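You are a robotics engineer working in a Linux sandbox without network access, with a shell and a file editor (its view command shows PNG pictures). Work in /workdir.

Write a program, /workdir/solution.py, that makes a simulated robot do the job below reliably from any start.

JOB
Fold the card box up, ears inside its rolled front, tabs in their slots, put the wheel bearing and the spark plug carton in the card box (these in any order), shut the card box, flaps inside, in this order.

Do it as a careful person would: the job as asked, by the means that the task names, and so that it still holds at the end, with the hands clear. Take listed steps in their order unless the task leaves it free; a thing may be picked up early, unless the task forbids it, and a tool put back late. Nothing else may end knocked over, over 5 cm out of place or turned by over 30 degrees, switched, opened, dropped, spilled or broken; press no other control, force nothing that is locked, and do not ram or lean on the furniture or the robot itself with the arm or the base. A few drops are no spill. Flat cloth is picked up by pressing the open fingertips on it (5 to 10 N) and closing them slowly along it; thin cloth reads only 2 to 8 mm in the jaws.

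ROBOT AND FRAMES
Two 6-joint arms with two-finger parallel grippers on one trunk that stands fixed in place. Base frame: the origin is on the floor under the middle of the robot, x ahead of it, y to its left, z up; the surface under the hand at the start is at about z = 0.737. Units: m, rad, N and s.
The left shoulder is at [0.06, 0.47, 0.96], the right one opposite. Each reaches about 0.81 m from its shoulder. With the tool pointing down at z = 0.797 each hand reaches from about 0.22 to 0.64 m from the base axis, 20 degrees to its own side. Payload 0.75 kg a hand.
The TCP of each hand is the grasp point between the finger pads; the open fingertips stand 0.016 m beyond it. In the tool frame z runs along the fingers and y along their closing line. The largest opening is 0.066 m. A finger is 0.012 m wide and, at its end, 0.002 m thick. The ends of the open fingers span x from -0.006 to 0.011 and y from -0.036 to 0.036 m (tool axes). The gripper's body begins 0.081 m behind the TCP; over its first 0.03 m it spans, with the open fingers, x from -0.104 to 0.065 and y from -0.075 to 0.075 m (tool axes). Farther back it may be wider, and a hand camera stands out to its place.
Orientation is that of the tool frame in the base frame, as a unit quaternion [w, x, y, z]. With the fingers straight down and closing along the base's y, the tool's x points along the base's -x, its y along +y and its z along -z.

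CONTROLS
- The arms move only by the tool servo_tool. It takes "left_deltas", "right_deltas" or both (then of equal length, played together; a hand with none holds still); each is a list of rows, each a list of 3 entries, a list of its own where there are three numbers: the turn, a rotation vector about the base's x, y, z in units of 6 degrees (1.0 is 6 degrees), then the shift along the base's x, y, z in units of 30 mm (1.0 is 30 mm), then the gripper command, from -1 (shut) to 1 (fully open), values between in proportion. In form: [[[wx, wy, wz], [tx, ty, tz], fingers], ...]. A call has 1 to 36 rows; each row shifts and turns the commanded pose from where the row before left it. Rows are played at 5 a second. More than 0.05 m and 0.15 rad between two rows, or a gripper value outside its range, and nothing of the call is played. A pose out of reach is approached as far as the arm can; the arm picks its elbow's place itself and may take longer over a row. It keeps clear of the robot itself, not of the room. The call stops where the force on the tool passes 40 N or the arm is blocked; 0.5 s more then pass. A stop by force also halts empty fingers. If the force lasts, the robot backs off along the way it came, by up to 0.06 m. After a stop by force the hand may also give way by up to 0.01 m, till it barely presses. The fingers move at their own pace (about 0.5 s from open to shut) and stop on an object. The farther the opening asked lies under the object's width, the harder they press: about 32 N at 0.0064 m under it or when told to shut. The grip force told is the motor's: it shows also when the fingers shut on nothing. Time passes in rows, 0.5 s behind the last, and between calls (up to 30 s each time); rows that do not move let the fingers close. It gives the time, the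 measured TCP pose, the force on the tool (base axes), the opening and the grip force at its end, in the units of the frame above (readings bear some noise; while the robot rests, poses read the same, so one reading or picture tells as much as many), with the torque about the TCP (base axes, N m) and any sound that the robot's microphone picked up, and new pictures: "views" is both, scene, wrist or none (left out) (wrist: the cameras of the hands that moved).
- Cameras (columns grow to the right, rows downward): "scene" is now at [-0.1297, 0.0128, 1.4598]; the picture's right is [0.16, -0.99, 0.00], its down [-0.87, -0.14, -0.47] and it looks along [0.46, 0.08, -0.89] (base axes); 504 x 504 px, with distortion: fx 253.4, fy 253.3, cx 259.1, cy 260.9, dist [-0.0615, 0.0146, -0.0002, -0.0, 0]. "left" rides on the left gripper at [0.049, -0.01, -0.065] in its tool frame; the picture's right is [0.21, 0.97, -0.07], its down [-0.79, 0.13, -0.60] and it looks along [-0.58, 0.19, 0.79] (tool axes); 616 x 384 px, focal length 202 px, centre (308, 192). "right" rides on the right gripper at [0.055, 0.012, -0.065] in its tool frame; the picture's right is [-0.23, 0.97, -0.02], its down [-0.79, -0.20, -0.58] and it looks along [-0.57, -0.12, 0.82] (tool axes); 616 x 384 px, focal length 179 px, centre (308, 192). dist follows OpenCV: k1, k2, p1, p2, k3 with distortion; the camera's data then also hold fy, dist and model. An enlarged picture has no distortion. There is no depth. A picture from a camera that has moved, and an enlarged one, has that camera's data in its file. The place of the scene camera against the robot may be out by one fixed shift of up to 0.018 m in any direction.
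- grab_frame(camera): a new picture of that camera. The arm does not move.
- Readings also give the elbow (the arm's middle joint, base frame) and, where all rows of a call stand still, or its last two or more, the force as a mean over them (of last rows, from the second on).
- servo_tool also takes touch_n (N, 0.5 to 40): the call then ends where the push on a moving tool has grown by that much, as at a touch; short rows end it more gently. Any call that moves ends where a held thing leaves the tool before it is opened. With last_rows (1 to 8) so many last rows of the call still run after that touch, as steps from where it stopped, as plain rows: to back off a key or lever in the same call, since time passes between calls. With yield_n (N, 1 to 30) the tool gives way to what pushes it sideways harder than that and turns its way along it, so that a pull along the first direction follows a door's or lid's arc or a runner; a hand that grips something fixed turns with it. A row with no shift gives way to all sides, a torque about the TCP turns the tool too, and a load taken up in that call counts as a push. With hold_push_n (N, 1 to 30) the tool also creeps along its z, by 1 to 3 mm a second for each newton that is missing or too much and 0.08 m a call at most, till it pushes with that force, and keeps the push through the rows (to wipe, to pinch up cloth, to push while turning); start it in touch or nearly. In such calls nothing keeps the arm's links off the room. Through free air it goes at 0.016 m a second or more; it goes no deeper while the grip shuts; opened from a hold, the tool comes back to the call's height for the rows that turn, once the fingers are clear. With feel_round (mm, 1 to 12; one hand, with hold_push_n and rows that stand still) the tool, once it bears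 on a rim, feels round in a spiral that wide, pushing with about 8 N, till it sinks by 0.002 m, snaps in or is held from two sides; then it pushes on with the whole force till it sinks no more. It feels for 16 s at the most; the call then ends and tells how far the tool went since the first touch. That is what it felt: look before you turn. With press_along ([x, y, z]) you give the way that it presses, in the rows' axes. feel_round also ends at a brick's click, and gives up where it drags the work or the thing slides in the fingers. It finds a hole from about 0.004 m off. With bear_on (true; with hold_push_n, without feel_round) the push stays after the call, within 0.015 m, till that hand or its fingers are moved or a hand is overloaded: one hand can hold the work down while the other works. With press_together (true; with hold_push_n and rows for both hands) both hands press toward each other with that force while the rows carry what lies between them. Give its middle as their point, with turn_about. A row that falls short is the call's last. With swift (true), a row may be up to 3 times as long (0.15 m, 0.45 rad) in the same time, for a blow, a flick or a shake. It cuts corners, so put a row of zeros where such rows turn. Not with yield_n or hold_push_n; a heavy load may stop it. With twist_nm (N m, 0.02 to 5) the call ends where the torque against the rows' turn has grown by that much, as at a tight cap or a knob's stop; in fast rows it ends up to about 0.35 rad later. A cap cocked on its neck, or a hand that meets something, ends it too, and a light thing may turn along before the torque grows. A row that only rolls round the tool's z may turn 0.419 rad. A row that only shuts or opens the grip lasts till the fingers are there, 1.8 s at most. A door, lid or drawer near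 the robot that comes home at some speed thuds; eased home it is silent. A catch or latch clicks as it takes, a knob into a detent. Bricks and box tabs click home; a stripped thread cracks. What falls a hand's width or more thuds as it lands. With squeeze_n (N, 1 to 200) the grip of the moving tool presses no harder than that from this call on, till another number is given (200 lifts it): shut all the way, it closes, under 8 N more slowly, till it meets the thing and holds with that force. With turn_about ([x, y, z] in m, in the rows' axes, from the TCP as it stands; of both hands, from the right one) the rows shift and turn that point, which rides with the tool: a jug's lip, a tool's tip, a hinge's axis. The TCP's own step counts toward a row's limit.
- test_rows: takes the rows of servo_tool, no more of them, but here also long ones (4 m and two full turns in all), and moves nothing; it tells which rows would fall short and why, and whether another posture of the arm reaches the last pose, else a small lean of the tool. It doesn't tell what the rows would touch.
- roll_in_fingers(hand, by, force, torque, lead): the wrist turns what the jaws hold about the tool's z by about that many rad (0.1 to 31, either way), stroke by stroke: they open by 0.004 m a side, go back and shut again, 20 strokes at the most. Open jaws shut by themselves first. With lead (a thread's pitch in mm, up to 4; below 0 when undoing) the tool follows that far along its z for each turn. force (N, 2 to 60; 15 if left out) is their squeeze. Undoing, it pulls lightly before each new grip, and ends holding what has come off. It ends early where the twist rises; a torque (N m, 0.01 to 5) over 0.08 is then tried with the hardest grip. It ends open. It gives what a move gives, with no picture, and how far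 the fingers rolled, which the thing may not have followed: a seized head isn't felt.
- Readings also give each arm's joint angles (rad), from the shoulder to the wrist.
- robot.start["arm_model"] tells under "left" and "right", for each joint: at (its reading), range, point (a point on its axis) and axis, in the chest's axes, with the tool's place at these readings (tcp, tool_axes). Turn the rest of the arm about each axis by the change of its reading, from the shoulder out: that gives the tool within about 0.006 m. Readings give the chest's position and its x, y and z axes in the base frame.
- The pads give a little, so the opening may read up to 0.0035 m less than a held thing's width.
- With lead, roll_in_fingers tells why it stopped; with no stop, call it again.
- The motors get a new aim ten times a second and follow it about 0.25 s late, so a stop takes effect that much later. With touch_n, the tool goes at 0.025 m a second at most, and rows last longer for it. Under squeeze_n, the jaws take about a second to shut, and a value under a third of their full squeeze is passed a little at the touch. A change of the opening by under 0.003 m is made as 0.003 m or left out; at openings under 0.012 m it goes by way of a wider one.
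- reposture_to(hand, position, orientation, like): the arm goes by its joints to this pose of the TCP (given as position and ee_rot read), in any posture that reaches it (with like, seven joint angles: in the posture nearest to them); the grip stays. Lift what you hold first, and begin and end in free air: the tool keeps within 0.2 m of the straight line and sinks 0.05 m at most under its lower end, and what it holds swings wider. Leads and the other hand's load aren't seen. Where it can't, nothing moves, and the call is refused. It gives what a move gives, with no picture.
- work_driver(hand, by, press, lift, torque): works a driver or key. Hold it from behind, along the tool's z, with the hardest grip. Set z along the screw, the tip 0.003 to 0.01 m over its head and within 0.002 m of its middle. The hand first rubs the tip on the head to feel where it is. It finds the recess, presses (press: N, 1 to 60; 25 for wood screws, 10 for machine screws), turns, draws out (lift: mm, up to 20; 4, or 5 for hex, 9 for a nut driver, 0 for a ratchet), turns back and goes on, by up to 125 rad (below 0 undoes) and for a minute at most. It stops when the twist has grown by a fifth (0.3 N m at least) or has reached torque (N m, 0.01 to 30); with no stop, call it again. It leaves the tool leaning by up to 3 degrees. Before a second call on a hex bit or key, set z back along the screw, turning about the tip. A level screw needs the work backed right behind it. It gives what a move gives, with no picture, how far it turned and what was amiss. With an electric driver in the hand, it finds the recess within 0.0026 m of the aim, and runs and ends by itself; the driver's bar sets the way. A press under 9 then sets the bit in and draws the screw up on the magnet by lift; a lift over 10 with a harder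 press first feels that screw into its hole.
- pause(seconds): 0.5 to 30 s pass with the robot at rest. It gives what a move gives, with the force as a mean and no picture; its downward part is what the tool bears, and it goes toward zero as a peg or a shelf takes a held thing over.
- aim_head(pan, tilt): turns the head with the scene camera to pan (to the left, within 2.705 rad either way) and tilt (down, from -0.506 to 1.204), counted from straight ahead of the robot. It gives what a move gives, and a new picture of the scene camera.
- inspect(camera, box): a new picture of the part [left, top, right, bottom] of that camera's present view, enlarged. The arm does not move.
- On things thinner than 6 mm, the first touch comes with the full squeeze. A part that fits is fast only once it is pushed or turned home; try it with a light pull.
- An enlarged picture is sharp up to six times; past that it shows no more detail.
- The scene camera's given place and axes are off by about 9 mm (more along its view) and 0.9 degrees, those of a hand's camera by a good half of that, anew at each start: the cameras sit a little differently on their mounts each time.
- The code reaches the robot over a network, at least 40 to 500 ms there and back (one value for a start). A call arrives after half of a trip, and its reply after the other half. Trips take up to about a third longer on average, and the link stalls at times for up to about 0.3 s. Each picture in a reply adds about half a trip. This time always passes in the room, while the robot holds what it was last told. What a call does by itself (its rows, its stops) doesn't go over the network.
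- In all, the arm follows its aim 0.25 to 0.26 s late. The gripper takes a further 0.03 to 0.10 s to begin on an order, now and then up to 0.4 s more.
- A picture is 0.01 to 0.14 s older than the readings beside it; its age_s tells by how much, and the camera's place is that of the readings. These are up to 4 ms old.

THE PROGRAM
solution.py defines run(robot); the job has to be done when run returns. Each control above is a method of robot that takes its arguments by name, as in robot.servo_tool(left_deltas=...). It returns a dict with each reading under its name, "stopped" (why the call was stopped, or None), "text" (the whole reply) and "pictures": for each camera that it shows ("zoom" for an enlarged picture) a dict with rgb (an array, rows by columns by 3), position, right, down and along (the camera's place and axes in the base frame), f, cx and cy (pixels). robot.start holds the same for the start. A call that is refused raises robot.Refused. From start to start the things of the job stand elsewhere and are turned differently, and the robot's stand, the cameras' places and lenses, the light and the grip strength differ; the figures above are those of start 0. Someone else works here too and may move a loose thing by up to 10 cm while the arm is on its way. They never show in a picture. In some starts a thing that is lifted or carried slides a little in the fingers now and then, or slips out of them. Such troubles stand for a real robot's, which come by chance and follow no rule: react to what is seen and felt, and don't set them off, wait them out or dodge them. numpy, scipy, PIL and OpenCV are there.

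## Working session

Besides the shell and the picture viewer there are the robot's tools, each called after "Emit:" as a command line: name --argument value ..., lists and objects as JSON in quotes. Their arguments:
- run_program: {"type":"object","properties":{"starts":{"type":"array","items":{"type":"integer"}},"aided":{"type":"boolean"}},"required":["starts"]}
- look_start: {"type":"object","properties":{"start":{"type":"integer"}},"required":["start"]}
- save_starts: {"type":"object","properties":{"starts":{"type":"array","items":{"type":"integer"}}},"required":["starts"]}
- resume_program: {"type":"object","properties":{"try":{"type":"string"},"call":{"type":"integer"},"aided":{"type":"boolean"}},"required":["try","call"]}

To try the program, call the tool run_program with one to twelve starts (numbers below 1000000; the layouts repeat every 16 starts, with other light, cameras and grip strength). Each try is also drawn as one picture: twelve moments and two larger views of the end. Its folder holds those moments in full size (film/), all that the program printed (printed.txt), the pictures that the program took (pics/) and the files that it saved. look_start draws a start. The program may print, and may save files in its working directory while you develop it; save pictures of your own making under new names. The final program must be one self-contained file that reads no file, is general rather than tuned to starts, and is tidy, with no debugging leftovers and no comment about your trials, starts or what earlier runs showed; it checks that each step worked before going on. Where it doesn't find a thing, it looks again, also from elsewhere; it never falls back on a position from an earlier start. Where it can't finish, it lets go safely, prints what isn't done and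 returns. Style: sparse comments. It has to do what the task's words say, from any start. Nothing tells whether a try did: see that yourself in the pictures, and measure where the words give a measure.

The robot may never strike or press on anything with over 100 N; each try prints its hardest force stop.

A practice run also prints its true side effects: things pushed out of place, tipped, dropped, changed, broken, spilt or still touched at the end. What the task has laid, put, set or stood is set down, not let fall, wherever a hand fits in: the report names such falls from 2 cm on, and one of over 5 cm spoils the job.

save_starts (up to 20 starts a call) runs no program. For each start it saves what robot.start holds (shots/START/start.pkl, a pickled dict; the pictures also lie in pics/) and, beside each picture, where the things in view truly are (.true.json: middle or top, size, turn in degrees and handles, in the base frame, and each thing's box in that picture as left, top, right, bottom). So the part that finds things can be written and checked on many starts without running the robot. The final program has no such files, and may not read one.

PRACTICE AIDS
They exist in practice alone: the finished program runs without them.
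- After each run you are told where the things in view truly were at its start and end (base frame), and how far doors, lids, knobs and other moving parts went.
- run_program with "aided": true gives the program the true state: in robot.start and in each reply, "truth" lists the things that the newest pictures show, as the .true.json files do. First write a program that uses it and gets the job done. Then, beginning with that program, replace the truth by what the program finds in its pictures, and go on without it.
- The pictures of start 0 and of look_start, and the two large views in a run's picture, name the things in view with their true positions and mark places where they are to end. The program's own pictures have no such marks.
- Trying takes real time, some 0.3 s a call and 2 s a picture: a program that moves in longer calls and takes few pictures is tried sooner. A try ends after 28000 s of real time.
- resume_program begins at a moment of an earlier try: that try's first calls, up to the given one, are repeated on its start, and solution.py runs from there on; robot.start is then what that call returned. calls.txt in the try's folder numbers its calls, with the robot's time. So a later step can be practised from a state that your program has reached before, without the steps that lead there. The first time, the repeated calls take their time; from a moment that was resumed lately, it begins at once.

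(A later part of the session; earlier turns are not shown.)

```bash
cd /workdir && ls && wc -l src/* dev/* && cat src/10_arm.py
```

```text
dev
exp
pics
runs
sh
shots
solution.py
src
start0
t
v
   291 src/10_arm.py
   166 src/20_see.py
    87 src/30_base.py
   229 src/40_fold.py
    10 dev/a1.py
    59 dev/a2.py
    33 dev/a3.py
    30 dev/a4.py
    39 dev/a5.py
     8 dev/a6.py
    19 dev/a7.py
    13 dev/build.py
    48 dev/dry.py
   102 dev/harness.py
    35 dev/kin0.py
   877 dev/lib.py
    24 dev/rect0.py
    13 dev/sheet.py
    15 dev/top.py
  2098 total
"""Folds a card mailer box, packs it and shuts it. Lengths are in mm, angles in degrees unless named q."""
import re

import cv2
import numpy as np
from scipy.ndimage import map_coordinates
from scipy.optimize import least_squares
from scipy.spatial.transform import Rotation


class Failed(Exception):
    """A step could not be done."""


# ---------------------------------------------------------------- geometry

UP = np.array([0.0, 0.0, 1.0])
DOWN = np.diag([-1.0, 1.0, -1.0])


def vec(*values):
    return np.array(values, float)


def unit(v):
    return v / np.linalg.norm(v)


def cos(degrees):
    return np.cos(np.radians(degrees))


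def sin(degrees):
    return np.sin(np.radians(degrees))


def about_x(degrees):
    c, s = cos(degrees), sin(degrees)
    return np.array([[1, 0, 0], [0, c, -s], [0, s, c]])


def about_y(degrees):
    c, s = cos(degrees), sin(degrees)
    return np.array([[c, 0, s], [0, 1, 0], [-s, 0, c]])


def about_z(degrees):
    c, s = cos(degrees), sin(degrees)
    return np.array([[c, -s, 0], [s, c, 0], [0, 0, 1]])


def turn_of(matrix):
    return Rotation.from_matrix(matrix).as_rotvec(degrees=True)


def turned(vector):
    return Rotation.from_rotvec(vector, degrees=True).as_matrix()


def tool(heading, lean=0.0, roll=0.0):
    """Fingers down, their tips swung by lean toward heading, then rolled about their own axis."""
    return about_z(heading) @ about_y(-lean) @ about_z(roll) @ DOWN


def blend(a, b, share):
    return a[0] + (b[0] - a[0]) * share, turned(turn_of(b[1] @ a[1].T) * share) @ a[1]


# ---------------------------------------------------------------- arms

UPPER_ARM, FOREARM, HAND, CRANK = 305.85, 300.0, 199.7, 11.227
TIP = vec(3.0, 0.0, 16.0)
FULL_OPENING = 66.0
JOINT_LOW = vec(-170, -100, 14, -170, 8, -172)
JOINT_HIGH = vec(170, 68, 175, 170, 123, 172)
# A joint rests SAG * load off its aim, and friction holds it back by DRAG + LOAD_DRAG * load.
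SAG = vec(0, 0.138, 0.106, 0.42, 0.1, 0)
DRAG = vec(0.03, 0.50, 0.45, 0.1, 0.3, 0.1)
LOAD_DRAG = vec(0, 0.066, 0, 0, 0, 0)
STIFFNESS = np.radians(vec(160, 250, 240, 80, 95, 14))


class Arm:
    """Kinematics of one arm. Poses are (position, axes) of the point between the fingertips."""

    # Spread of the errors: joint zeros, base shift, base tilt, link lengths, camera shift, camera turn, focal length.
    SPREAD = np.repeat([1.5, 3.0, 0.2, 1.5, 8.0, 0.8, 0.004], [6, 3, 2, 2, 3, 3, 1])

    def __init__(self, side):
        self.side = side
        self.sign = 1 if side == "right" else -1
        self.shoulder = vec(60, -470 * self.sign, 960)
        self.error = np.zeros(len(self.SPREAD))
        self.trim = np.zeros((2, 6))
        self.way = np.ones(6)
        self.push = np.zeros(3)
        self.opening = FULL_OPENING
        self.q = self.turning_q = self.command = self.measured_q = None

    def links(self, q, longer=(0.0, 0.0)):
        """Joint axes, elbow, wrist, TCP and tool axes."""
        s = self.sign
        waist = about_z(s * q[0])
        elbow = self.shoulder + waist @ about_y(q[1] + CRANK)[:, 2] * (UPPER_ARM + longer[0])
        fore = waist @ about_y(q[1] + q[2] - 90)
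        wrist = elbow + fore[:, 0] * (FOREARM + longer[1])
        rolled = fore @ about_x(s * q[3])
        axes = rolled @ about_y(q[4]) @ about_x(s * q[5]) @ about_y(90)
        joints = np.array([s * UP, waist[:, 1], waist[:, 1], s * fore[:, 0], rolled[:, 1], s * axes[:, 2]])
        return joints, elbow, wrist, wrist + axes[:, 2] * HAND, axes

    def tcp(self, q):
        return self.links(q)[3:]

    def angles(self, tcp, axes):
        s = self.sign
        reach = tcp - axes[:, 2] * HAND - self.shoulder
        far = min(np.linalg.norm(reach), UPPER_ARM + FOREARM - 0.01)
        heading = np.degrees(np.arctan2(reach[1], reach[0]))
        rise = np.degrees(np.arctan2(reach[2], np.hypot(reach[0], reach[1])))
        upper = rise + np.degrees(np.arccos((UPPER_ARM ** 2 + far ** 2 - FOREARM ** 2) / (2 * UPPER_ARM * far)))
        fore = rise - np.degrees(np.arccos((FOREARM ** 2 + far ** 2 - UPPER_ARM ** 2) / (2 * FOREARM * far)))
        w = (about_z(heading) @ about_y(-fore)).T @ axes @ about_y(-90)
        wrist = np.degrees([s * np.arctan2(w[1, 0], -w[2, 0]), np.arccos(np.clip(w[0, 0], -1, 1)),
                            s * np.arctan2(w[0, 1], w[0, 2])])
        return vec(s * heading, 90 - upper - CRANK, upper + CRANK - fore, *wrist)

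    def load(self, q):
        """Torque of the arm's weight on each joint, N m."""
        joints, elbow, wrist, tcp, axes = self.links(q)
        origins = np.array([self.shoulder, self.shoulder, elbow, wrist, wrist, wrist])
        masses = [(0.8, self.shoulder + 0.7 * (elbow - self.shoulder)), (0.8, elbow + 0.35 * (wrist - elbow)),
                  (0.32, elbow + 0.83 * (wrist - elbow)), (0.41, wrist + 47 * axes[:, 2]),
                  (0.7, tcp + axes @ vec(-20, 0, -100))]
        torque = np.zeros(6)
        for link, (mass, centre) in enumerate(masses, 2):
            lever = centre - origins[:link]
            torque[:link] += 0.00981 * mass * (joints[:link, 1] * lever[:, 0] - joints[:link, 0] * lever[:, 1])
        return torque

    def torque(self, q, force):
        joints, elbow, wrist, tcp, axes = self.links(q)
        levers = tcp + axes @ TIP - np.array([self.shoulder, self.shoulder, elbow, wrist, wrist, wrist])
        return np.sum(joints * np.cross(levers / 1000, force), 1)

    def lag(self, q, way):
        load = self.load(q)
        return SAG * load - way * (DRAG + LOAD_DRAG * np.abs(load)) + self.trim[0] + way * self.trim[1]

    def true_tcp(self, q, error):
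        tcp, axes = self.links(q + error[:6], error[11:13])[3:]
        tilt = about_x(error[9]) @ about_y(error[10])
        return self.shoulder + error[6:9] + tilt @ (tcp - self.shoulder), tilt @ axes

    def pose_at(self, q):
        tcp, axes = self.true_tcp(q, self.error)
        return tcp + axes @ TIP, axes

    def solve(self, pose):
        tcp, axes = pose[0] - pose[1] @ TIP, pose[1]
        tilt = about_x(self.error[9]) @ about_y(self.error[10])
        for _ in range(3):
            q = self.angles(tcp, tilt.T @ axes) - self.error[:6]
            tcp = tcp + pose[0] - self.pose_at(q)[0]
        return q

    def reaches(self, pose):
        q = self.solve(pose)
        return bool(np.all(q > JOINT_LOW) and np.all(q < JOINT_HIGH))

    @property
    def goal(self):
        return self.pose_at(self.q)

    @property
    def pose(self):
        return self.pose_at(self.measured_q)

    def line(self, poses, speed, start=None):
        """Joint angles, one set a row, along straight lines through the poses; speed is in mm a row."""
        last, path = start or self.goal, []
        for pose in poses:
            size = max(np.linalg.norm(pose[0] - last[0]) / speed,
                       np.linalg.norm(turn_of(pose[1] @ last[1].T)) / min(6.5, 1.5 + speed / 3))
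            count = max(1, int(np.ceil(size - 0.05)))
            path += [self.solve(blend(last, pose, (i + 1) / count)) for i in range(count)]
            last = pose
        return path

    def swing(self, pose, speed, start=None):
        """Joint angles, one set a row, straight in joint space to a pose."""
        first, last = self.q if start is None else start, self.solve(pose)
        poses = [self.tcp(q) for q in np.linspace(first, last, 9)]
        size = max(max(np.linalg.norm(b[0] - a[0]) / speed, np.linalg.norm(turn_of(b[1] @ a[1].T)) / 7.0)
                   for a, b in zip(poses, poses[1:]))
        count = int(max(8 * size, np.abs(last - first).max() / 10)) + 1
        return list(np.linspace(first, last, count + 1)[1:])

    def row(self, q, opening, push=None):
        """The servo row that brings the joints to q in spite of sag and friction, and pushes with a force in N."""
        if push is not None:
            self.push = vec(*push)
        if np.any(q < JOINT_LOW - 2) or np.any(q > JOINT_HIGH + 1.5):
            raise Failed(f"the {self.side} hand cannot reach {np.round(self.pose_at(q)[0])} {np.round(q)}")
        reverse = (q - self.turning_q) * self.way < -0.08
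        self.way = np.where(reverse, -self.way, self.way)
        self.turning_q = np.where((q - self.turning_q) * self.way > 0, q, self.turning_q)
        torque = self.torque(q, self.push)
        if np.allclose(q, self.q):
            self.way = np.where(np.abs(torque) > 0.3, np.sign(torque), self.way)
        tcp, axes = self.tcp(q - self.lag(q, self.way) + torque / STIFFNESS)
        turn, shift = turn_of(axes @ self.command[1].T), tcp - self.command[0]
        turn *= min(1.0, 8.4 / (np.linalg.norm(turn) + 1e-9))
        shift *= min(1.0, 49.0 / (np.linalg.norm(shift) + 1e-9))
        self.command = self.command[0] + shift, turned(turn) @ self.command[1]
        self.q, self.opening = q, opening
        return [(turn / 6).tolist(), (shift / 30).tolist(), float(np.clip(2 * opening / FULL_OPENING - 1, -1, 1))]

    def read(self, reply):
        w, x, y, z = reply[self.side + "_ee_rot"]
        tcp = 1000 * np.array(reply[self.side + "_position"])
        self.measured_q = self.angles(tcp, Rotation.from_quat([x, y, z, w]).as_matrix())
        self.width = 1000 * reply[self.side + "_gripper_width"]


class Rig:
    """Both arms and the cameras."""

    carrying = False

    def __init__(self, robot):
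        self.robot = robot
        self.left, self.right = self.arms = Arm("left"), Arm("right")
        self.sounds = []
        self.note(robot.start)

    def note(self, reply):
        self.reply = reply
        for arm in self.arms:
            arm.read(reply)
        self.sounds += [line for line in reply["text"].splitlines() if "click" in line]
        return reply

    def reposture(self, arm, pose):
        """A move to an absolute pose, which also tells where the robot's own command stands."""
        q = arm.solve(pose)
        arm.way = np.where(q >= arm.measured_q, 1.0, -1.0)
        arm.q = arm.turning_q = q
        arm.command = arm.tcp(q - arm.lag(q, arm.way))
        x, y, z, w = Rotation.from_matrix(arm.command[1]).as_quat()
        self.note(self.robot.reposture_to(hand=arm.side, position=(arm.command[0] / 1000).tolist(),
                                          orientation=[w, x, y, z]))

    def play(self, paths, rest=0, views=None, **options):
        """Runs paths, {arm: [(q, opening), ...]}, side by side."""
        count, first = max(len(path) for path in paths.values()) + rest, 0
        while first < count:
            steps = range(first, min(first + 36, count))
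            rows = {arm.side + "_deltas": [arm.row(*path[min(i, len(path) - 1)]) for i in steps]
                    for arm, path in paths.items()}
            if views and steps[-1] == count - 1:
                options["views"] = views
            reply = self.note(self.robot.servo_tool(**rows, **options))
            first += len(steps)
            if reply["stopped"] or "out of reach" in reply["text"]:
                # Jaws that close on a yielding panel are reported as having lost it.
                yielded = not self.carrying and re.search(r"row (\d+).*left the tool", reply["stopped"] or "")
                for arm in paths:
                    arm.command = arm.tcp(arm.measured_q)
                    if not yielded:
                        arm.q, arm.turning_q, arm.push = arm.measured_q, arm.measured_q, np.zeros(3)
                if not yielded:
                    raise Failed(f"a move was cut short: {reply['stopped'] or 'out of reach'}")
                first = steps[0] + max(int(yielded.group(1)), 1)
        return reply

    def move(self, arm, *poses, speed=25.0, opening=None, **options):
        opening = arm.opening if opening is None else opening
        return self.play({arm: [(q, opening) for q in arm.line(poses, speed)]}, **options)

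    def swing(self, arm, pose, speed=30.0, opening=None, **options):
        opening = arm.opening if opening is None else opening
        return self.play({arm: [(q, opening) for q in arm.swing(pose, speed)]}, **options)

    def grip(self, arm, opening, **options):
        return self.play({arm: [(arm.q, opening)]}, rest=2, **options)

    def press(self, arm, force, **options):
        """Pushes on what the hand touches with a force in N, which stays until it is changed."""
        ramp = np.linspace(arm.push, vec(*force), 6)[1:]
        return self.play({arm: [(arm.q, arm.opening, push) for push in ramp]}, **options)
```

```bash
cd /workdir && cat src/40_fold.py && cat exp/e10.py
```

```text
# ---------------------------------------------------------------- folding

X, Y = vec(1, 0, 0), vec(0, 1, 0)
TRAVEL = 85.0


def pad(axes, facing, opening):
    """From the fingertip whose pad faces this way to the point between the fingertips."""
    return axes[:, 1] * np.sign(axes[:, 1] @ facing) * opening / 2


class Folder(Bench):
    """The moves that fold the box. Points and tool axes are given in the box's axes."""

    def at(self, arm):
        return self.place.local(arm.pose[0])

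    def go(self, arm, axes, *points, **options):
        return self.move(arm, *[self.place.pose(point, axes) for point in points], **options)

    def trail(self, arm, steps, **options):
        """Plays one row for each step: (point, axes, opening) or (point, axes, opening, push)."""
        path = [(arm.solve(self.place.pose(*step[:2])), step[2], self.place.axes @ (step[3] if step[3:] else np.zeros(3)))
                for step in steps]
        return self.play({arm: path}, **options)

    def rise(self, arm, height=TRAVEL, **options):
        tip, axes = arm.goal
        if arm.push.any():
            self.play({arm: [(arm.solve((tip + UP * 4 * s ** 2, axes)), arm.opening, arm.push * max(0, 1 - 1.3 * s))
                             for s in np.linspace(0, 1, 9)[1:]]})
        climb = self.place.origin[2] + height - tip[2]
        if climb > 1:
            self.move(arm, (tip + UP * climb, axes), speed=18, **options)

    def hover(self, arm, axes, point, opening=None, height=TRAVEL):
        """Brings the hand over a point, above the walls."""
        self.rise(arm, height)
        self.swing(arm, self.place.pose(vec(point[0], point[1], height), axes), opening=opening)

    def retire(self, arm):
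        self.rise(arm)
        self.swing(arm, self.parking(arm), speed=35)

    def hold(self, arm, x, y, opening, lean=38, skew=0, force=22, slide=0):
        """Pins the box's bottom to the bench."""
        axes = tool((90 - skew) * arm.sign, lean)
        self.hover(arm, axes, (x - slide, y), opening)
        self.go(arm, axes, (x - slide, y, 20), (x, y, 16), speed=15, rest=3)
        self.go(arm, axes, (x, y, 4), speed=3)
        self.press(arm, (0, 0, -force))
        where(self, arm, "hold")

    def drag(self, arm, target):
        """Slides the box to another place under the pressing fingertips."""
        point = vec(0, 30, 5)
        axes = tool(-90 - (self.place.yaw + target.yaw) / 2 + 15, 20)
        self.hover(arm, axes, point, 60)
        self.go(arm, axes, point + 13 * UP, speed=15, rest=3)
        self.go(arm, axes, point, speed=4)
        self.press(arm, (0, 0, -9))
        tip, axes = arm.goal
        self.move(arm, target.pose(self.place.local(tip), self.place.axes.T @ axes), speed=8, rest=2)
        self.place = target
        self.rise(arm)

    def sideways(self, arm, side, lean, tilt):
        """Tool axes with the jaws across the box, the body tilted to the arm's own end and leant to a side."""
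        return about_x(tilt * arm.sign) @ about_y(lean * side) @ tool(90 * arm.sign)

    def pry(self, angle=32):
        """Breaks the far side's crease: that side is pinned, and the near edge is lifted by friction."""
        arm, axes, opening = self.left, self.sideways(self.left, -1, 9, 0), 60
        edge = vec(-127.8, 0, 0) + pad(axes, X, opening)
        self.hover(arm, axes, edge - 6 * X, opening)
        self.hold(self.right, 95, -10, 0, skew=20)
        self.go(arm, axes, edge - 6 * X + 10 * UP, speed=15, rest=1)
        self.go(arm, axes, edge - 6 * X - 2 * UP, speed=4)
        self.go(arm, axes, vec(edge[0] + 3, edge[1], self.at(arm)[2]), speed=3)
        touch = self.at(arm) - pad(axes, X, opening)
        trace("touch", touch)

        def step(a, force=9):
            way = -X * cos(a) + UP * sin(a)
            return touch + 209 * (way + X) + pad(axes, X, opening), axes, opening, -force * way

        self.trail(arm, [step(0, 4)] + [step(a) for a in (0, 0.4, 1, *np.arange(2, 16, 1.4))])
        truth("pry")
        self.trail(arm, [step(a) for a in np.arange(16, angle, 1.4)], rest=5)
        truth("pry")
        self.trail(arm, [step(a) for a in np.arange(angle, 14, -2.0)] + [step(14, 4), step(14, 0)])
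        truth("back")
        self.go(arm, axes, step(14)[0] - 6 * X, speed=4)
        self.rise(arm)
        self.rise(self.right)
        truth("pried")

    def take(self, arm, axes, point):
        """Grips a wall from above."""
        self.hover(arm, axes, point, 30)
        self.go(arm, axes, point, speed=12, rest=2)
        self.grip(arm, 0)
        trace("width", arm.width)

    def let_go(self, arm):
        self.grip(arm, 28)
        self.rise(arm)

    def tip(self, arm, crease, turn):
        """Tips the gripped box about a crease whose panel the other hand pins, which leaves that panel ajar."""
        point, axes = self.place.local(arm.goal[0]), self.place.axes.T @ arm.goal[1]
        steps = [(crease + turned(turn * s) @ (point - crease), turned(turn * s) @ axes, 0) for s in np.linspace(0, 1, 19)]
        self.trail(arm, steps, rest=12)
        truth("tilted")
        self.trail(arm, steps[:8:-1])
        self.rise(self.left if arm is self.right else self.right, 45)
        self.trail(arm, steps[8::-1], rest=1)

    def land(self, arm, axes, point, opening):
        """Sets a fingertip on the bench and returns by how much it reads too high."""
        self.hover(arm, axes, point, opening)
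        self.go(arm, axes, point + 9 * UP, speed=15, rest=1)
        self.go(arm, axes, point - 4 * UP, speed=3, rest=1)
        trace("landed", self.at(arm) - point)
        return (self.at(arm)[2] - point[2]) * UP

    def fold(self, arm, axes, crease, out, length, gap, angle, dwell, narrow=18):
        """Turns a panel whose edge is off the bench up about its crease, and on over to the angle."""
        upright, first = 90 - np.degrees(np.arcsin(-axes[:, 2] @ out)), np.degrees(np.arcsin(gap / length))

        def step(a, force):
            along, under = out * cos(a) + UP * sin(a), out * sin(a) - UP * cos(a)
            back = out * cos(max(a, upright)) + UP * sin(max(a, upright))
            tip = crease + CARD / 2 * (UP + under) + length * along - np.interp(a, (first, 30), (gap - 0.5, gap + 3)) * back
            opening = np.interp(a, (30, 100), (60, narrow))
            return tip + pad(axes, -out, opening), axes, opening, -force * under

        crease = crease + self.land(arm, axes, step(first, 0)[0] + 8 * out - 0.6 * UP, 60)
        self.go(arm, axes, step(first, 0)[0] + 8 * out + UP, step(first, 0)[0] - 2 * out, speed=2)
        where(self, arm, "under")
        for a0, a1 in ((first, 30), (30, 80), (80, angle)):
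            self.trail(arm, [step(a, min(230 / length, (a - first) / 4)) for a in np.linspace(a0, a1, 13)], rest=int(5 * dwell) if a1 == angle else 0)
            where(self, arm, a1)
            truth()
        self.trail(arm, [step(a, 0) for a in np.linspace(angle, 0.55 * angle, 8)])
        self.rise(arm, max(TRAVEL, length + 15))
        truth("folded")

    def fold_side(self, side):
        self.fold(self.left, self.sideways(self.left, side, 10, 6 + 6 * side), vec(81.5 * side, 40, 0), X * side, 46.3, 7, 157, 10)

    def fold_ear(self, arm, side, angle, dwell):
        """Sweeps an ear round with one finger and pinches it toward its side wall."""
        end, wide = -arm.sign, 56
        axes = self.sideways(arm, side, 0, 28)

        def step(a):
            inner = 81.5 - 38 * sin(a) + np.interp(a, (0, 90, 150), (6, 0, -1))
            outer = np.interp(a, (110, 145), (max(100, inner + 14), 84))
            y = 68 + max(38 * cos(a) + 6 * sin(a), -34)
            return vec(side * (inner + outer) / 2, end * y, np.interp(a, (0, 100), (20, 25))), axes, outer - inner

        behind = vec(side * 122, end * 62, 20)
        self.hover(arm, axes, behind, 14)
        self.go(arm, axes, behind, speed=15, rest=1)
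        self.go(arm, axes, step(-40)[0], speed=6)
        self.trail(arm, [step(a) for a in np.linspace(-40, angle, 26)], rest=int(5 * dwell))
        truth("ear in %.1f" % arm.width)
        self.trail(arm, [(vec(side * (84 - opening / 2), end * 34, 25), axes, opening) for opening in (30, 36, 42, 48, 54, 60)])
        self.go(arm, axes, vec(side * 54, end * 34, 60), speed=6)
        self.rise(arm)
        truth("ear")

    def lengthways(self, arm, lean, tilt=0):
        """Tool axes with the jaws along the box, the body leant to the arm's own end and tilted to the robot."""
        return about_x(lean * arm.sign) @ about_y(-tilt) @ DOWN

    def roll_front(self):
        """Stands the front wall up with one finger, rolls the inner wall over the ears and pinches it shut."""
        arm = self.right

        def step(y, z, lean, opening, push=(0, 0, 0)):
            axes = self.lengthways(arm, lean, 16 - lean / 2)
            return vec(0, y, z) + pad(axes, -Y, max(opening, 9)), axes, opening, vec(*push)

        def over(a):
            return step(-71.5 + 42 * sin(a) - 3 * cos(a), 49.4 + 38 * cos(a) + 1.5 * sin(a), np.interp(a, (30, 90), (32, 15)),
                        np.interp(a, (60, 90), (56, 50)), min(5, a / 8) * vec(0, cos(a), -sin(a)))

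        def down(a):
            radius, lean = np.interp(a, (0, 60), (36, 40)), np.interp(a, (0, 20), (15, 0))
            y = -66.5 + radius * cos(a) + 1.5 * sin(a)
            return step(y, 49.4 - radius * sin(a) + 1.5 * cos(a), lean, (y + 76) / cos(lean), (0, 0, -5))

        up = [step(-74.5 - 96 * cos(a), 96 * sin(a) - 12, 32, np.interp(a, (40, 90), (14, 56))) for a in np.arange(30, 90, 4.0)]
        self.hover(arm, up[0][1], up[0][0] - 20 * Y, 14, 110)
        self.go(arm, up[0][1], up[0][0] - 20 * Y, up[0][0], speed=10)
        self.trail(arm, up + [over(a) for a in np.arange(10, 91, 5.0)])
        truth("over")
        self.trail(arm, [down(a) for a in np.arange(5, 63, 4.0)])
        truth("down")
        self.trail(arm, [step(-75 + max(w, 9), 11, 0, w) for w in (26, 23, 20, 16, 12, 8, 4, 0)], rest=4)
        truth("pinch %.1f" % arm.width)

    def seat_tabs(self):
        """Strokes the pinched inner wall down until its tabs click into their slots."""
        arm = self.right
        point, axes = self.at(arm), self.lengthways(arm, 0, 16)
        self.sounds.clear()
        for squeeze in (4, 8, 12):
            self.grip(arm, 0, squeeze_n=squeeze)
            self.trail(arm, [(vec(point[0], point[1], z), axes, 0, -1.5 * squeeze * UP) for z in np.linspace(13, 7, 6)], rest=2)
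            truth("seat");where(self, arm)
            self.press(arm, (0, 0, 0), squeeze_n=3)
            self.go(arm, axes, vec(point[0], point[1], 15), speed=3) if not self.sounds else None
            if self.sounds:
                break
        self.grip(arm, 24, squeeze_n=200)
        return bool(self.sounds)

    def shift(self, target):
        """Slides the box by its front wall."""
        arm = self.right
        point, axes = self.place.local(arm.goal[0]), self.place.axes.T @ arm.goal[1]
        self.move(arm, target.pose(point + UP, axes), speed=10)
        self.move(arm, target.pose(point, axes), rest=1)
        self.place = target
def main(robot, job):
    L,R=job.arms;z=job.place.origin[2]
    job.hover(L,tool(-90,25),(0,140));cheat(job)
    job.take(R,job.lengthways(R,0,12),vec(0,-68.5,14))
    job.shift(Place((385,5,z),0));truth()
    job.press(R,(0,0,-12))
    job.hover(L,tool(-90,25),(0,120));cheat(job)
    for side in (-1,1): job.fold_ear(L,side,158,7)
    job.press(R,(0,0,0));cheat(job)
    checkpoint(job,'backears')
    for side in (-1,1):
        job.hold(L,side*90,200,0,force=18)
        job.tip(R,vec(side*81,0,1),side*33*Y);truth()
    job.let_go(R);cheat(job)
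    job.hold(L,0,266,0)
    job.take(R,job.sideways(R,1,0,40),vec(-81.5,-22,26))
    job.tip(R,vec(0,245,1.5),-34*X);job.let_go(R);cheat(job);truth()
    checkpoint(job,'broken')
    job.hover(L,tool(-90,25),(0,280))
    job.hold(R,15,140,34,lean=35,skew=18);cheat(job);snap(job,'',(0,120,20),220)
    for side in (-1,1):
        job.fold(L,job.sideways(L,side,10,20+5*side),vec(77*side,212,0),X*side,38.6,7,158,7)
    job.fold(L,job.lengthways(L,15),vec(0,252,0),Y,38.8,7,100,2)
    cheat(job);snap(job,'',(0,120,20),220)
    checkpoint(job,'flaps')
```

```bash
cd /workdir && cat dev/harness.py dev/build.py dev/dry.py t sh
```

```text
# ================================================================ development harness
import pickle, traceback, sys, types
np.set_printoptions(suppress=True, precision=1, linewidth=220)
_TR = []
def trace(*a):
    s = ' '.join('%.2f' % x if isinstance(x, (float, np.floating)) else ' '.join(str(x).split()) for x in a)
    if _SPY:
        with open('trace.txt', 'a') as f: f.write('[%d] %s\n' % (_SPY[0].n, s))
    else: print(s)
_SPY = []
SHORT = {'left side':'nS','right side':'fS','left front ear':'nFE','right front ear':'fFE','left back ear':'nBE','right back ear':'fBE','front wall':'FW','wall top':'WT','inner wall':'IW','back wall':'BW','lid':'LID','left lid wing':'nW','right lid wing':'fW','lid flap':'FL'}
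class Spy:
    def __init__(self, robot, n):
        self.r, self.n, self.start, self.Refused, self.log, self.last = robot, n, robot.start, robot.Refused, [], robot.start
        self.known = set()
    def __getattr__(self, name):
        f = getattr(self.r, name)
        def call(**kw):
            self.n += 1
            r = f(**kw)
            self.last = r
            self.log.append((self.n, name, kw, {k: v for k, v in r.items() if k != 'pictures'}))
            extra = [l for l in r['text'].splitlines() if not l.startswith(('clock', 'left_', 'right_', 'chest', 'head pan', 'left joints', 'right joints', 'taken')) and 'of its own' not in l]
            if extra: trace('TEXT', extra)
            return r
        return call
def truth(tag=''):
    t = _SPY[0].last.get('truth')
    if not t: return
    T = {x['name']: x for x in t}
    b = T.get('card box')
    trace('TRUE', tag, 't=%s' % _SPY[0].last.get('clock'), b and (np.round(np.array(b['centre']) * 1000).astype(int).tolist(), b['yaw'], b['tilt']), ' '.join('%s=%d' % (s, round(T['card box ' + k]['now'])) for k, s in SHORT.items() if 'card box ' + k in T and abs(T['card box ' + k]['now']) > 1.6), '?' + ','.join(s for k, s in SHORT.items() if 'card box ' + k not in T))
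def where(job, arm, tag=''):
    trace('AT', tag, arm.side[0], job.place.local(arm.pose[0]), 'err', (arm.pose[0] - arm.goal[0]) @ job.place.axes, 'w %.1f' % arm.width)
class _P(pickle.Pickler):
    def persistent_id(self, o):
        if isinstance(o, Spy): return 'robot'
        if isinstance(o, type) and globals().get(o.__name__) is o and o is not Rotation: return 'class ' + o.__name__
class _U(pickle.Unpickler):
    def persistent_load(self, i):
        return (_SPY[0] if _SPY else None) if i == 'robot' else globals()[i[6:]]
def checkpoint(job, tag):
    with open('ck_%s.pkl' % tag, 'wb') as f: _P(f).dump((_SPY[0].n, job))
    trace('CHECKPOINT', tag)
def keep(tag, *things):
    with open('k%03d_%s.pkl' % (_SPY[0].n, tag), 'wb') as f: _P(f).dump((things, _SPY[0].last.get('truth')))
def load(path):
    return _U(open(path, 'rb')).load()
def run(robot):
    spy = Spy(robot, 0); _SPY.append(spy)
    try:
        job = None
        if RESUME: spy.n, job = load(RESUME)
        main(spy, job)
    except Exception:
        trace('EXC', [(f.name, f.lineno) for f in traceback.extract_tb(sys.exc_info()[2])][1:], repr(sys.exc_info()[1])[:200])
    truth('end')
    pickle.dump(spy.log, open('log.pkl', 'wb'))
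def balls(arm, q, opening):
    _, elbow, wrist, tcp, R = arm.links(q)
    B = []
    for s in (1, -1):
        for z, r, x, y in ((11, 4, 3, 1), (0, 6, 2, 3), (-15, 9, 1, 6), (-32, 12, 0, 10), (-52, 16, 0, 14)):
            B.append((x, s * (y + opening / 2), z, r))
    for y in (-58, -30, 0, 30, 58): B.append((0, y, -94, 23))
    B += [(-10, 0, -130, 30), (-45, 0, -112, 24), (-82, 0, -105, 27), (52, 12 * arm.sign, -65, 14), (0, 0, -165, 30), (0, 0, -200, 32)]
    B = np.array(B, float); B[:, :3] = B[:, :3] @ R.T + tcp
    return np.vstack([B] + [[*(wrist + (elbow - wrist) * t), 28] for t in (.12, .25, .38, .5)])
def gap(A, B):
    d = np.linalg.norm(A[:, None, :3] - B[None, :, :3], axis=-1) - A[:, None, 3] - B[None, :, 3]
    i, j = np.unravel_index(d.argmin(), d.shape)
    return round(float(d.min())), int(i), int(j)
def room(A, z):
    plate = np.hypot(np.maximum(A[:, 0] - 172, 0), np.maximum(np.abs(A[:, 2] - 820) - 14, 0)) - A[:, 3]
    return 'table %d plate %d xmax %d' % ((A[10:, 2] - A[10:, 3]).min() - z, plate.min(), (A[:, 0] + A[:, 3]).max())
def check(job, L=None, R=None, wl=0, wr=0, tag=''):
    out = [tag]; S = []
    for arm, pose, w in ((job.left, L, wl), (job.right, R, wr)):
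        if pose is None: continue
        q = arm.solve(job.place.pose(*pose)); S.append(balls(arm, q, w))
        out += [arm.side[0], 'ok ' if arm.reaches(job.place.pose(*pose)) else 'BAD', q.round().astype(int).tolist(), room(S[-1], job.place.origin[2]), '|']
    if len(S) == 2: out += ['gap', gap(*S)]
    print(*out)
def snap(job, tag='', at=(0, 20, 30), r=190):
    v = job.zoom(job.place.world(at), r); truth(tag); return v
def true_place():
    T = {x['name']: x for x in _SPY[0].last['truth']}
    M = [((0, 0), T['card box']['centre'])] if 'card box' in T else []
    for k, p in (('left side', (-81.5, 0)), ('right side', (81.5, 0)), ('front wall', (0, -71.5)), ('back wall', (0, 71.5))):
        if 'card box ' + k in T: M.append((p, T['card box ' + k]['pivot']))
    if 'card box lid' in T and abs(T.get('card box back wall', {'now': 9})['now']) < 3: M.append(((0, 120.5), T['card box lid']['pivot']))
    a = np.array([m[0] for m in M], float); b = 1000 * np.array([m[1] for m in M])
    za, zb = (a - a.mean(0)) @ (1, 1j), (b[:, :2] - b[:, :2].mean(0)) @ (1, 1j)
    yaw = np.degrees(np.angle(np.sum(zb * za.conj())))
    return Place(b.mean(0) - about_z(yaw) @ vec(*a.mean(0), 1.5), yaw)
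def cheat(job, off=(-1.4, 3.6, 0), dyaw=0.5):
    if 'DRY' in globals(): return
    job.note(job.robot.grab_frame(camera='scene')) if False else job.robot.grab_frame(camera='scene')
    p = true_place(); assert len(_SPY[0].last['truth']) > 8; o = p.origin + off; o[2] = job.place.origin[2]
    trace('cheat', job.place.local(o), p.yaw + dyaw - job.place.yaw); job.place = Place(o, p.yaw + dyaw)
#!/usr/bin/env python3
# build.py experiment.py [run checkpoint]
import sys,glob,os,re
src=''.join(open(f).read() for f in sorted(glob.glob('/workdir/src/*.py')))+open('/workdir/dev/harness.py').read()
open('/workdir/dev/lib.py','w').write(src+'\nRESUME=None\n')
if len(sys.argv)>1:
    res=None
    if len(sys.argv)>2:
        d=glob.glob('/workdir/runs/%03d_*'%int(sys.argv[2]))[0];res=d+'/ck_%s.pkl'%sys.argv[3]
        n=re.search(r'\[(\d+)\] CHECKPOINT %s\n'%sys.argv[3],open(d+'/trace.txt').read()).group(1)
        print('resume',os.path.basename(d),n)
    open('/workdir/solution.py','w').write(src+'\nRESUME=%r\n'%res+open(sys.argv[1]).read())
    compile(open('/workdir/solution.py').read(),'solution.py','exec')
#!/usr/bin/env python3
# kinematic dry run of solution.py
import sys,os,runpy,numpy as np
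os.makedirs('/tmp/dry',exist_ok=True);os.chdir('/tmp/dry')
G={'__name__':'sol','DRY':True};exec(compile(open('/workdir/solution.py').read(),'solution.py','exec'),G)
n,job=G['load'](G['RESUME'])
verbose='-v' in sys.argv
class Mock:
    Refused=Exception;start={};n=n;last={}
    def pic(s): return dict(job.head)
    def reply(s): return {'stopped':None,'text':'','pictures':{k:s.pic() for k in('zoom','scene','left','right')},'left_wrist_force':[0,0,0],'right_wrist_force':[0,0,0]}
    def __getattr__(s,k):
        def f(**kw):
            Mock.n+=1
            if k=='servo_tool': report()
            return s.reply()
        return f
m=Mock();job.robot=m
Q={a.side:[] for a in job.arms};T=[0]
row0=G['Arm'].row
def row(self,q,opening,*a):
    Q[self.side].append((q,opening,np.abs(q-self.q).max()));return row0(self,q,opening,*a)
G['Arm'].row=row
def read(self,r): self.measured_q=self.q;self.width=self.opening
G['Arm'].read=read
def report():
    n=max(map(len,Q.values()));g=(999,);pl=tb=999;xm=0;T[0]+=n*.2+.8
    for i in range(n):
        S=[G['balls'](a,*(Q[a.side][i][:2] if Q[a.side] else (a.q,a.opening))) for a in job.arms]
        g=min(g,G['gap'](*S))
        for A in S:
            pl=min(pl,(np.hypot(np.maximum(A[:,0]-172,0),np.maximum(np.abs(A[:,2]-820)-14,0))-A[:,3]).min());tb=min(tb,(A[10:,2]-A[10:,3]).min()-job.place.origin[2]);xm=max(xm,(A[:,0]+A[:,3]).max())
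    o='';bad=g[0]<20 or pl<12 or tb<8 or xm>600
    for s,v in Q.items():
        if v:
            q=np.array([x[0] for x in v]);j=max(x[2] for x in v);o+=' %s sh<%d el>%d wr %d..%d roll %d..%d dq %d'%(s[0],q[:,1].max(),q[:,2].min(),q[:,4].min(),q[:,4].max(),q[:,5].min(),q[:,5].max(),j)
            bad|=q[:,1].max()>65 or q[:,2].min()<30 or q[:,4].min()<12 or j>15
            v.clear()
    f=sys._getframe();st=[]
    while f:
        if f.f_code.co_filename=='solution.py': st.append(f.f_code.co_name)
        f=f.f_back
    if bad or verbose: print('%s[%d] %s rows %d gap %s plate %d table %d xmax %d'%('!' if bad else ' ',Mock.n,'<'.join(st[1:-1][-3:]),n,g,pl,tb,xm)+o)
for k in('trace','truth','checkpoint','where','keep'): G[k]=lambda *a,**kw:None
try: G['main'](m,job)
except G['Failed'] as e:
    import traceback;print('FAILED',Mock.n,e,[f.name for f in traceback.extract_tb(e.__traceback__)][2:-2])
print('dry done, %d s'%T[0])
#!/bin/bash
d=$(ls -d /workdir/runs/* | tail -1); [ -n "$1" ] && d=$(ls -d /workdir/runs/$(printf %03d $1)_*)
echo $d $(date +%d_%H:%M); sed -e 's/ ?[a-zA-Z,]*$//' -e 's/TRUE //' -e 's/t=[0-9.Noe n]* (/(/' -e 's/[][(),]//g' $d/trace.txt
#!/bin/bash
# sh N cols scale [pattern]: last N pictures of the newest run
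d=$(ls -d /workdir/runs/* | tail -1)
python3 /workdir/dev/sheet.py /workdir/v/a.png $2 $3 $(ls $d/pics/*${4:-zoom}.png | sort -V | tail -$1)
```

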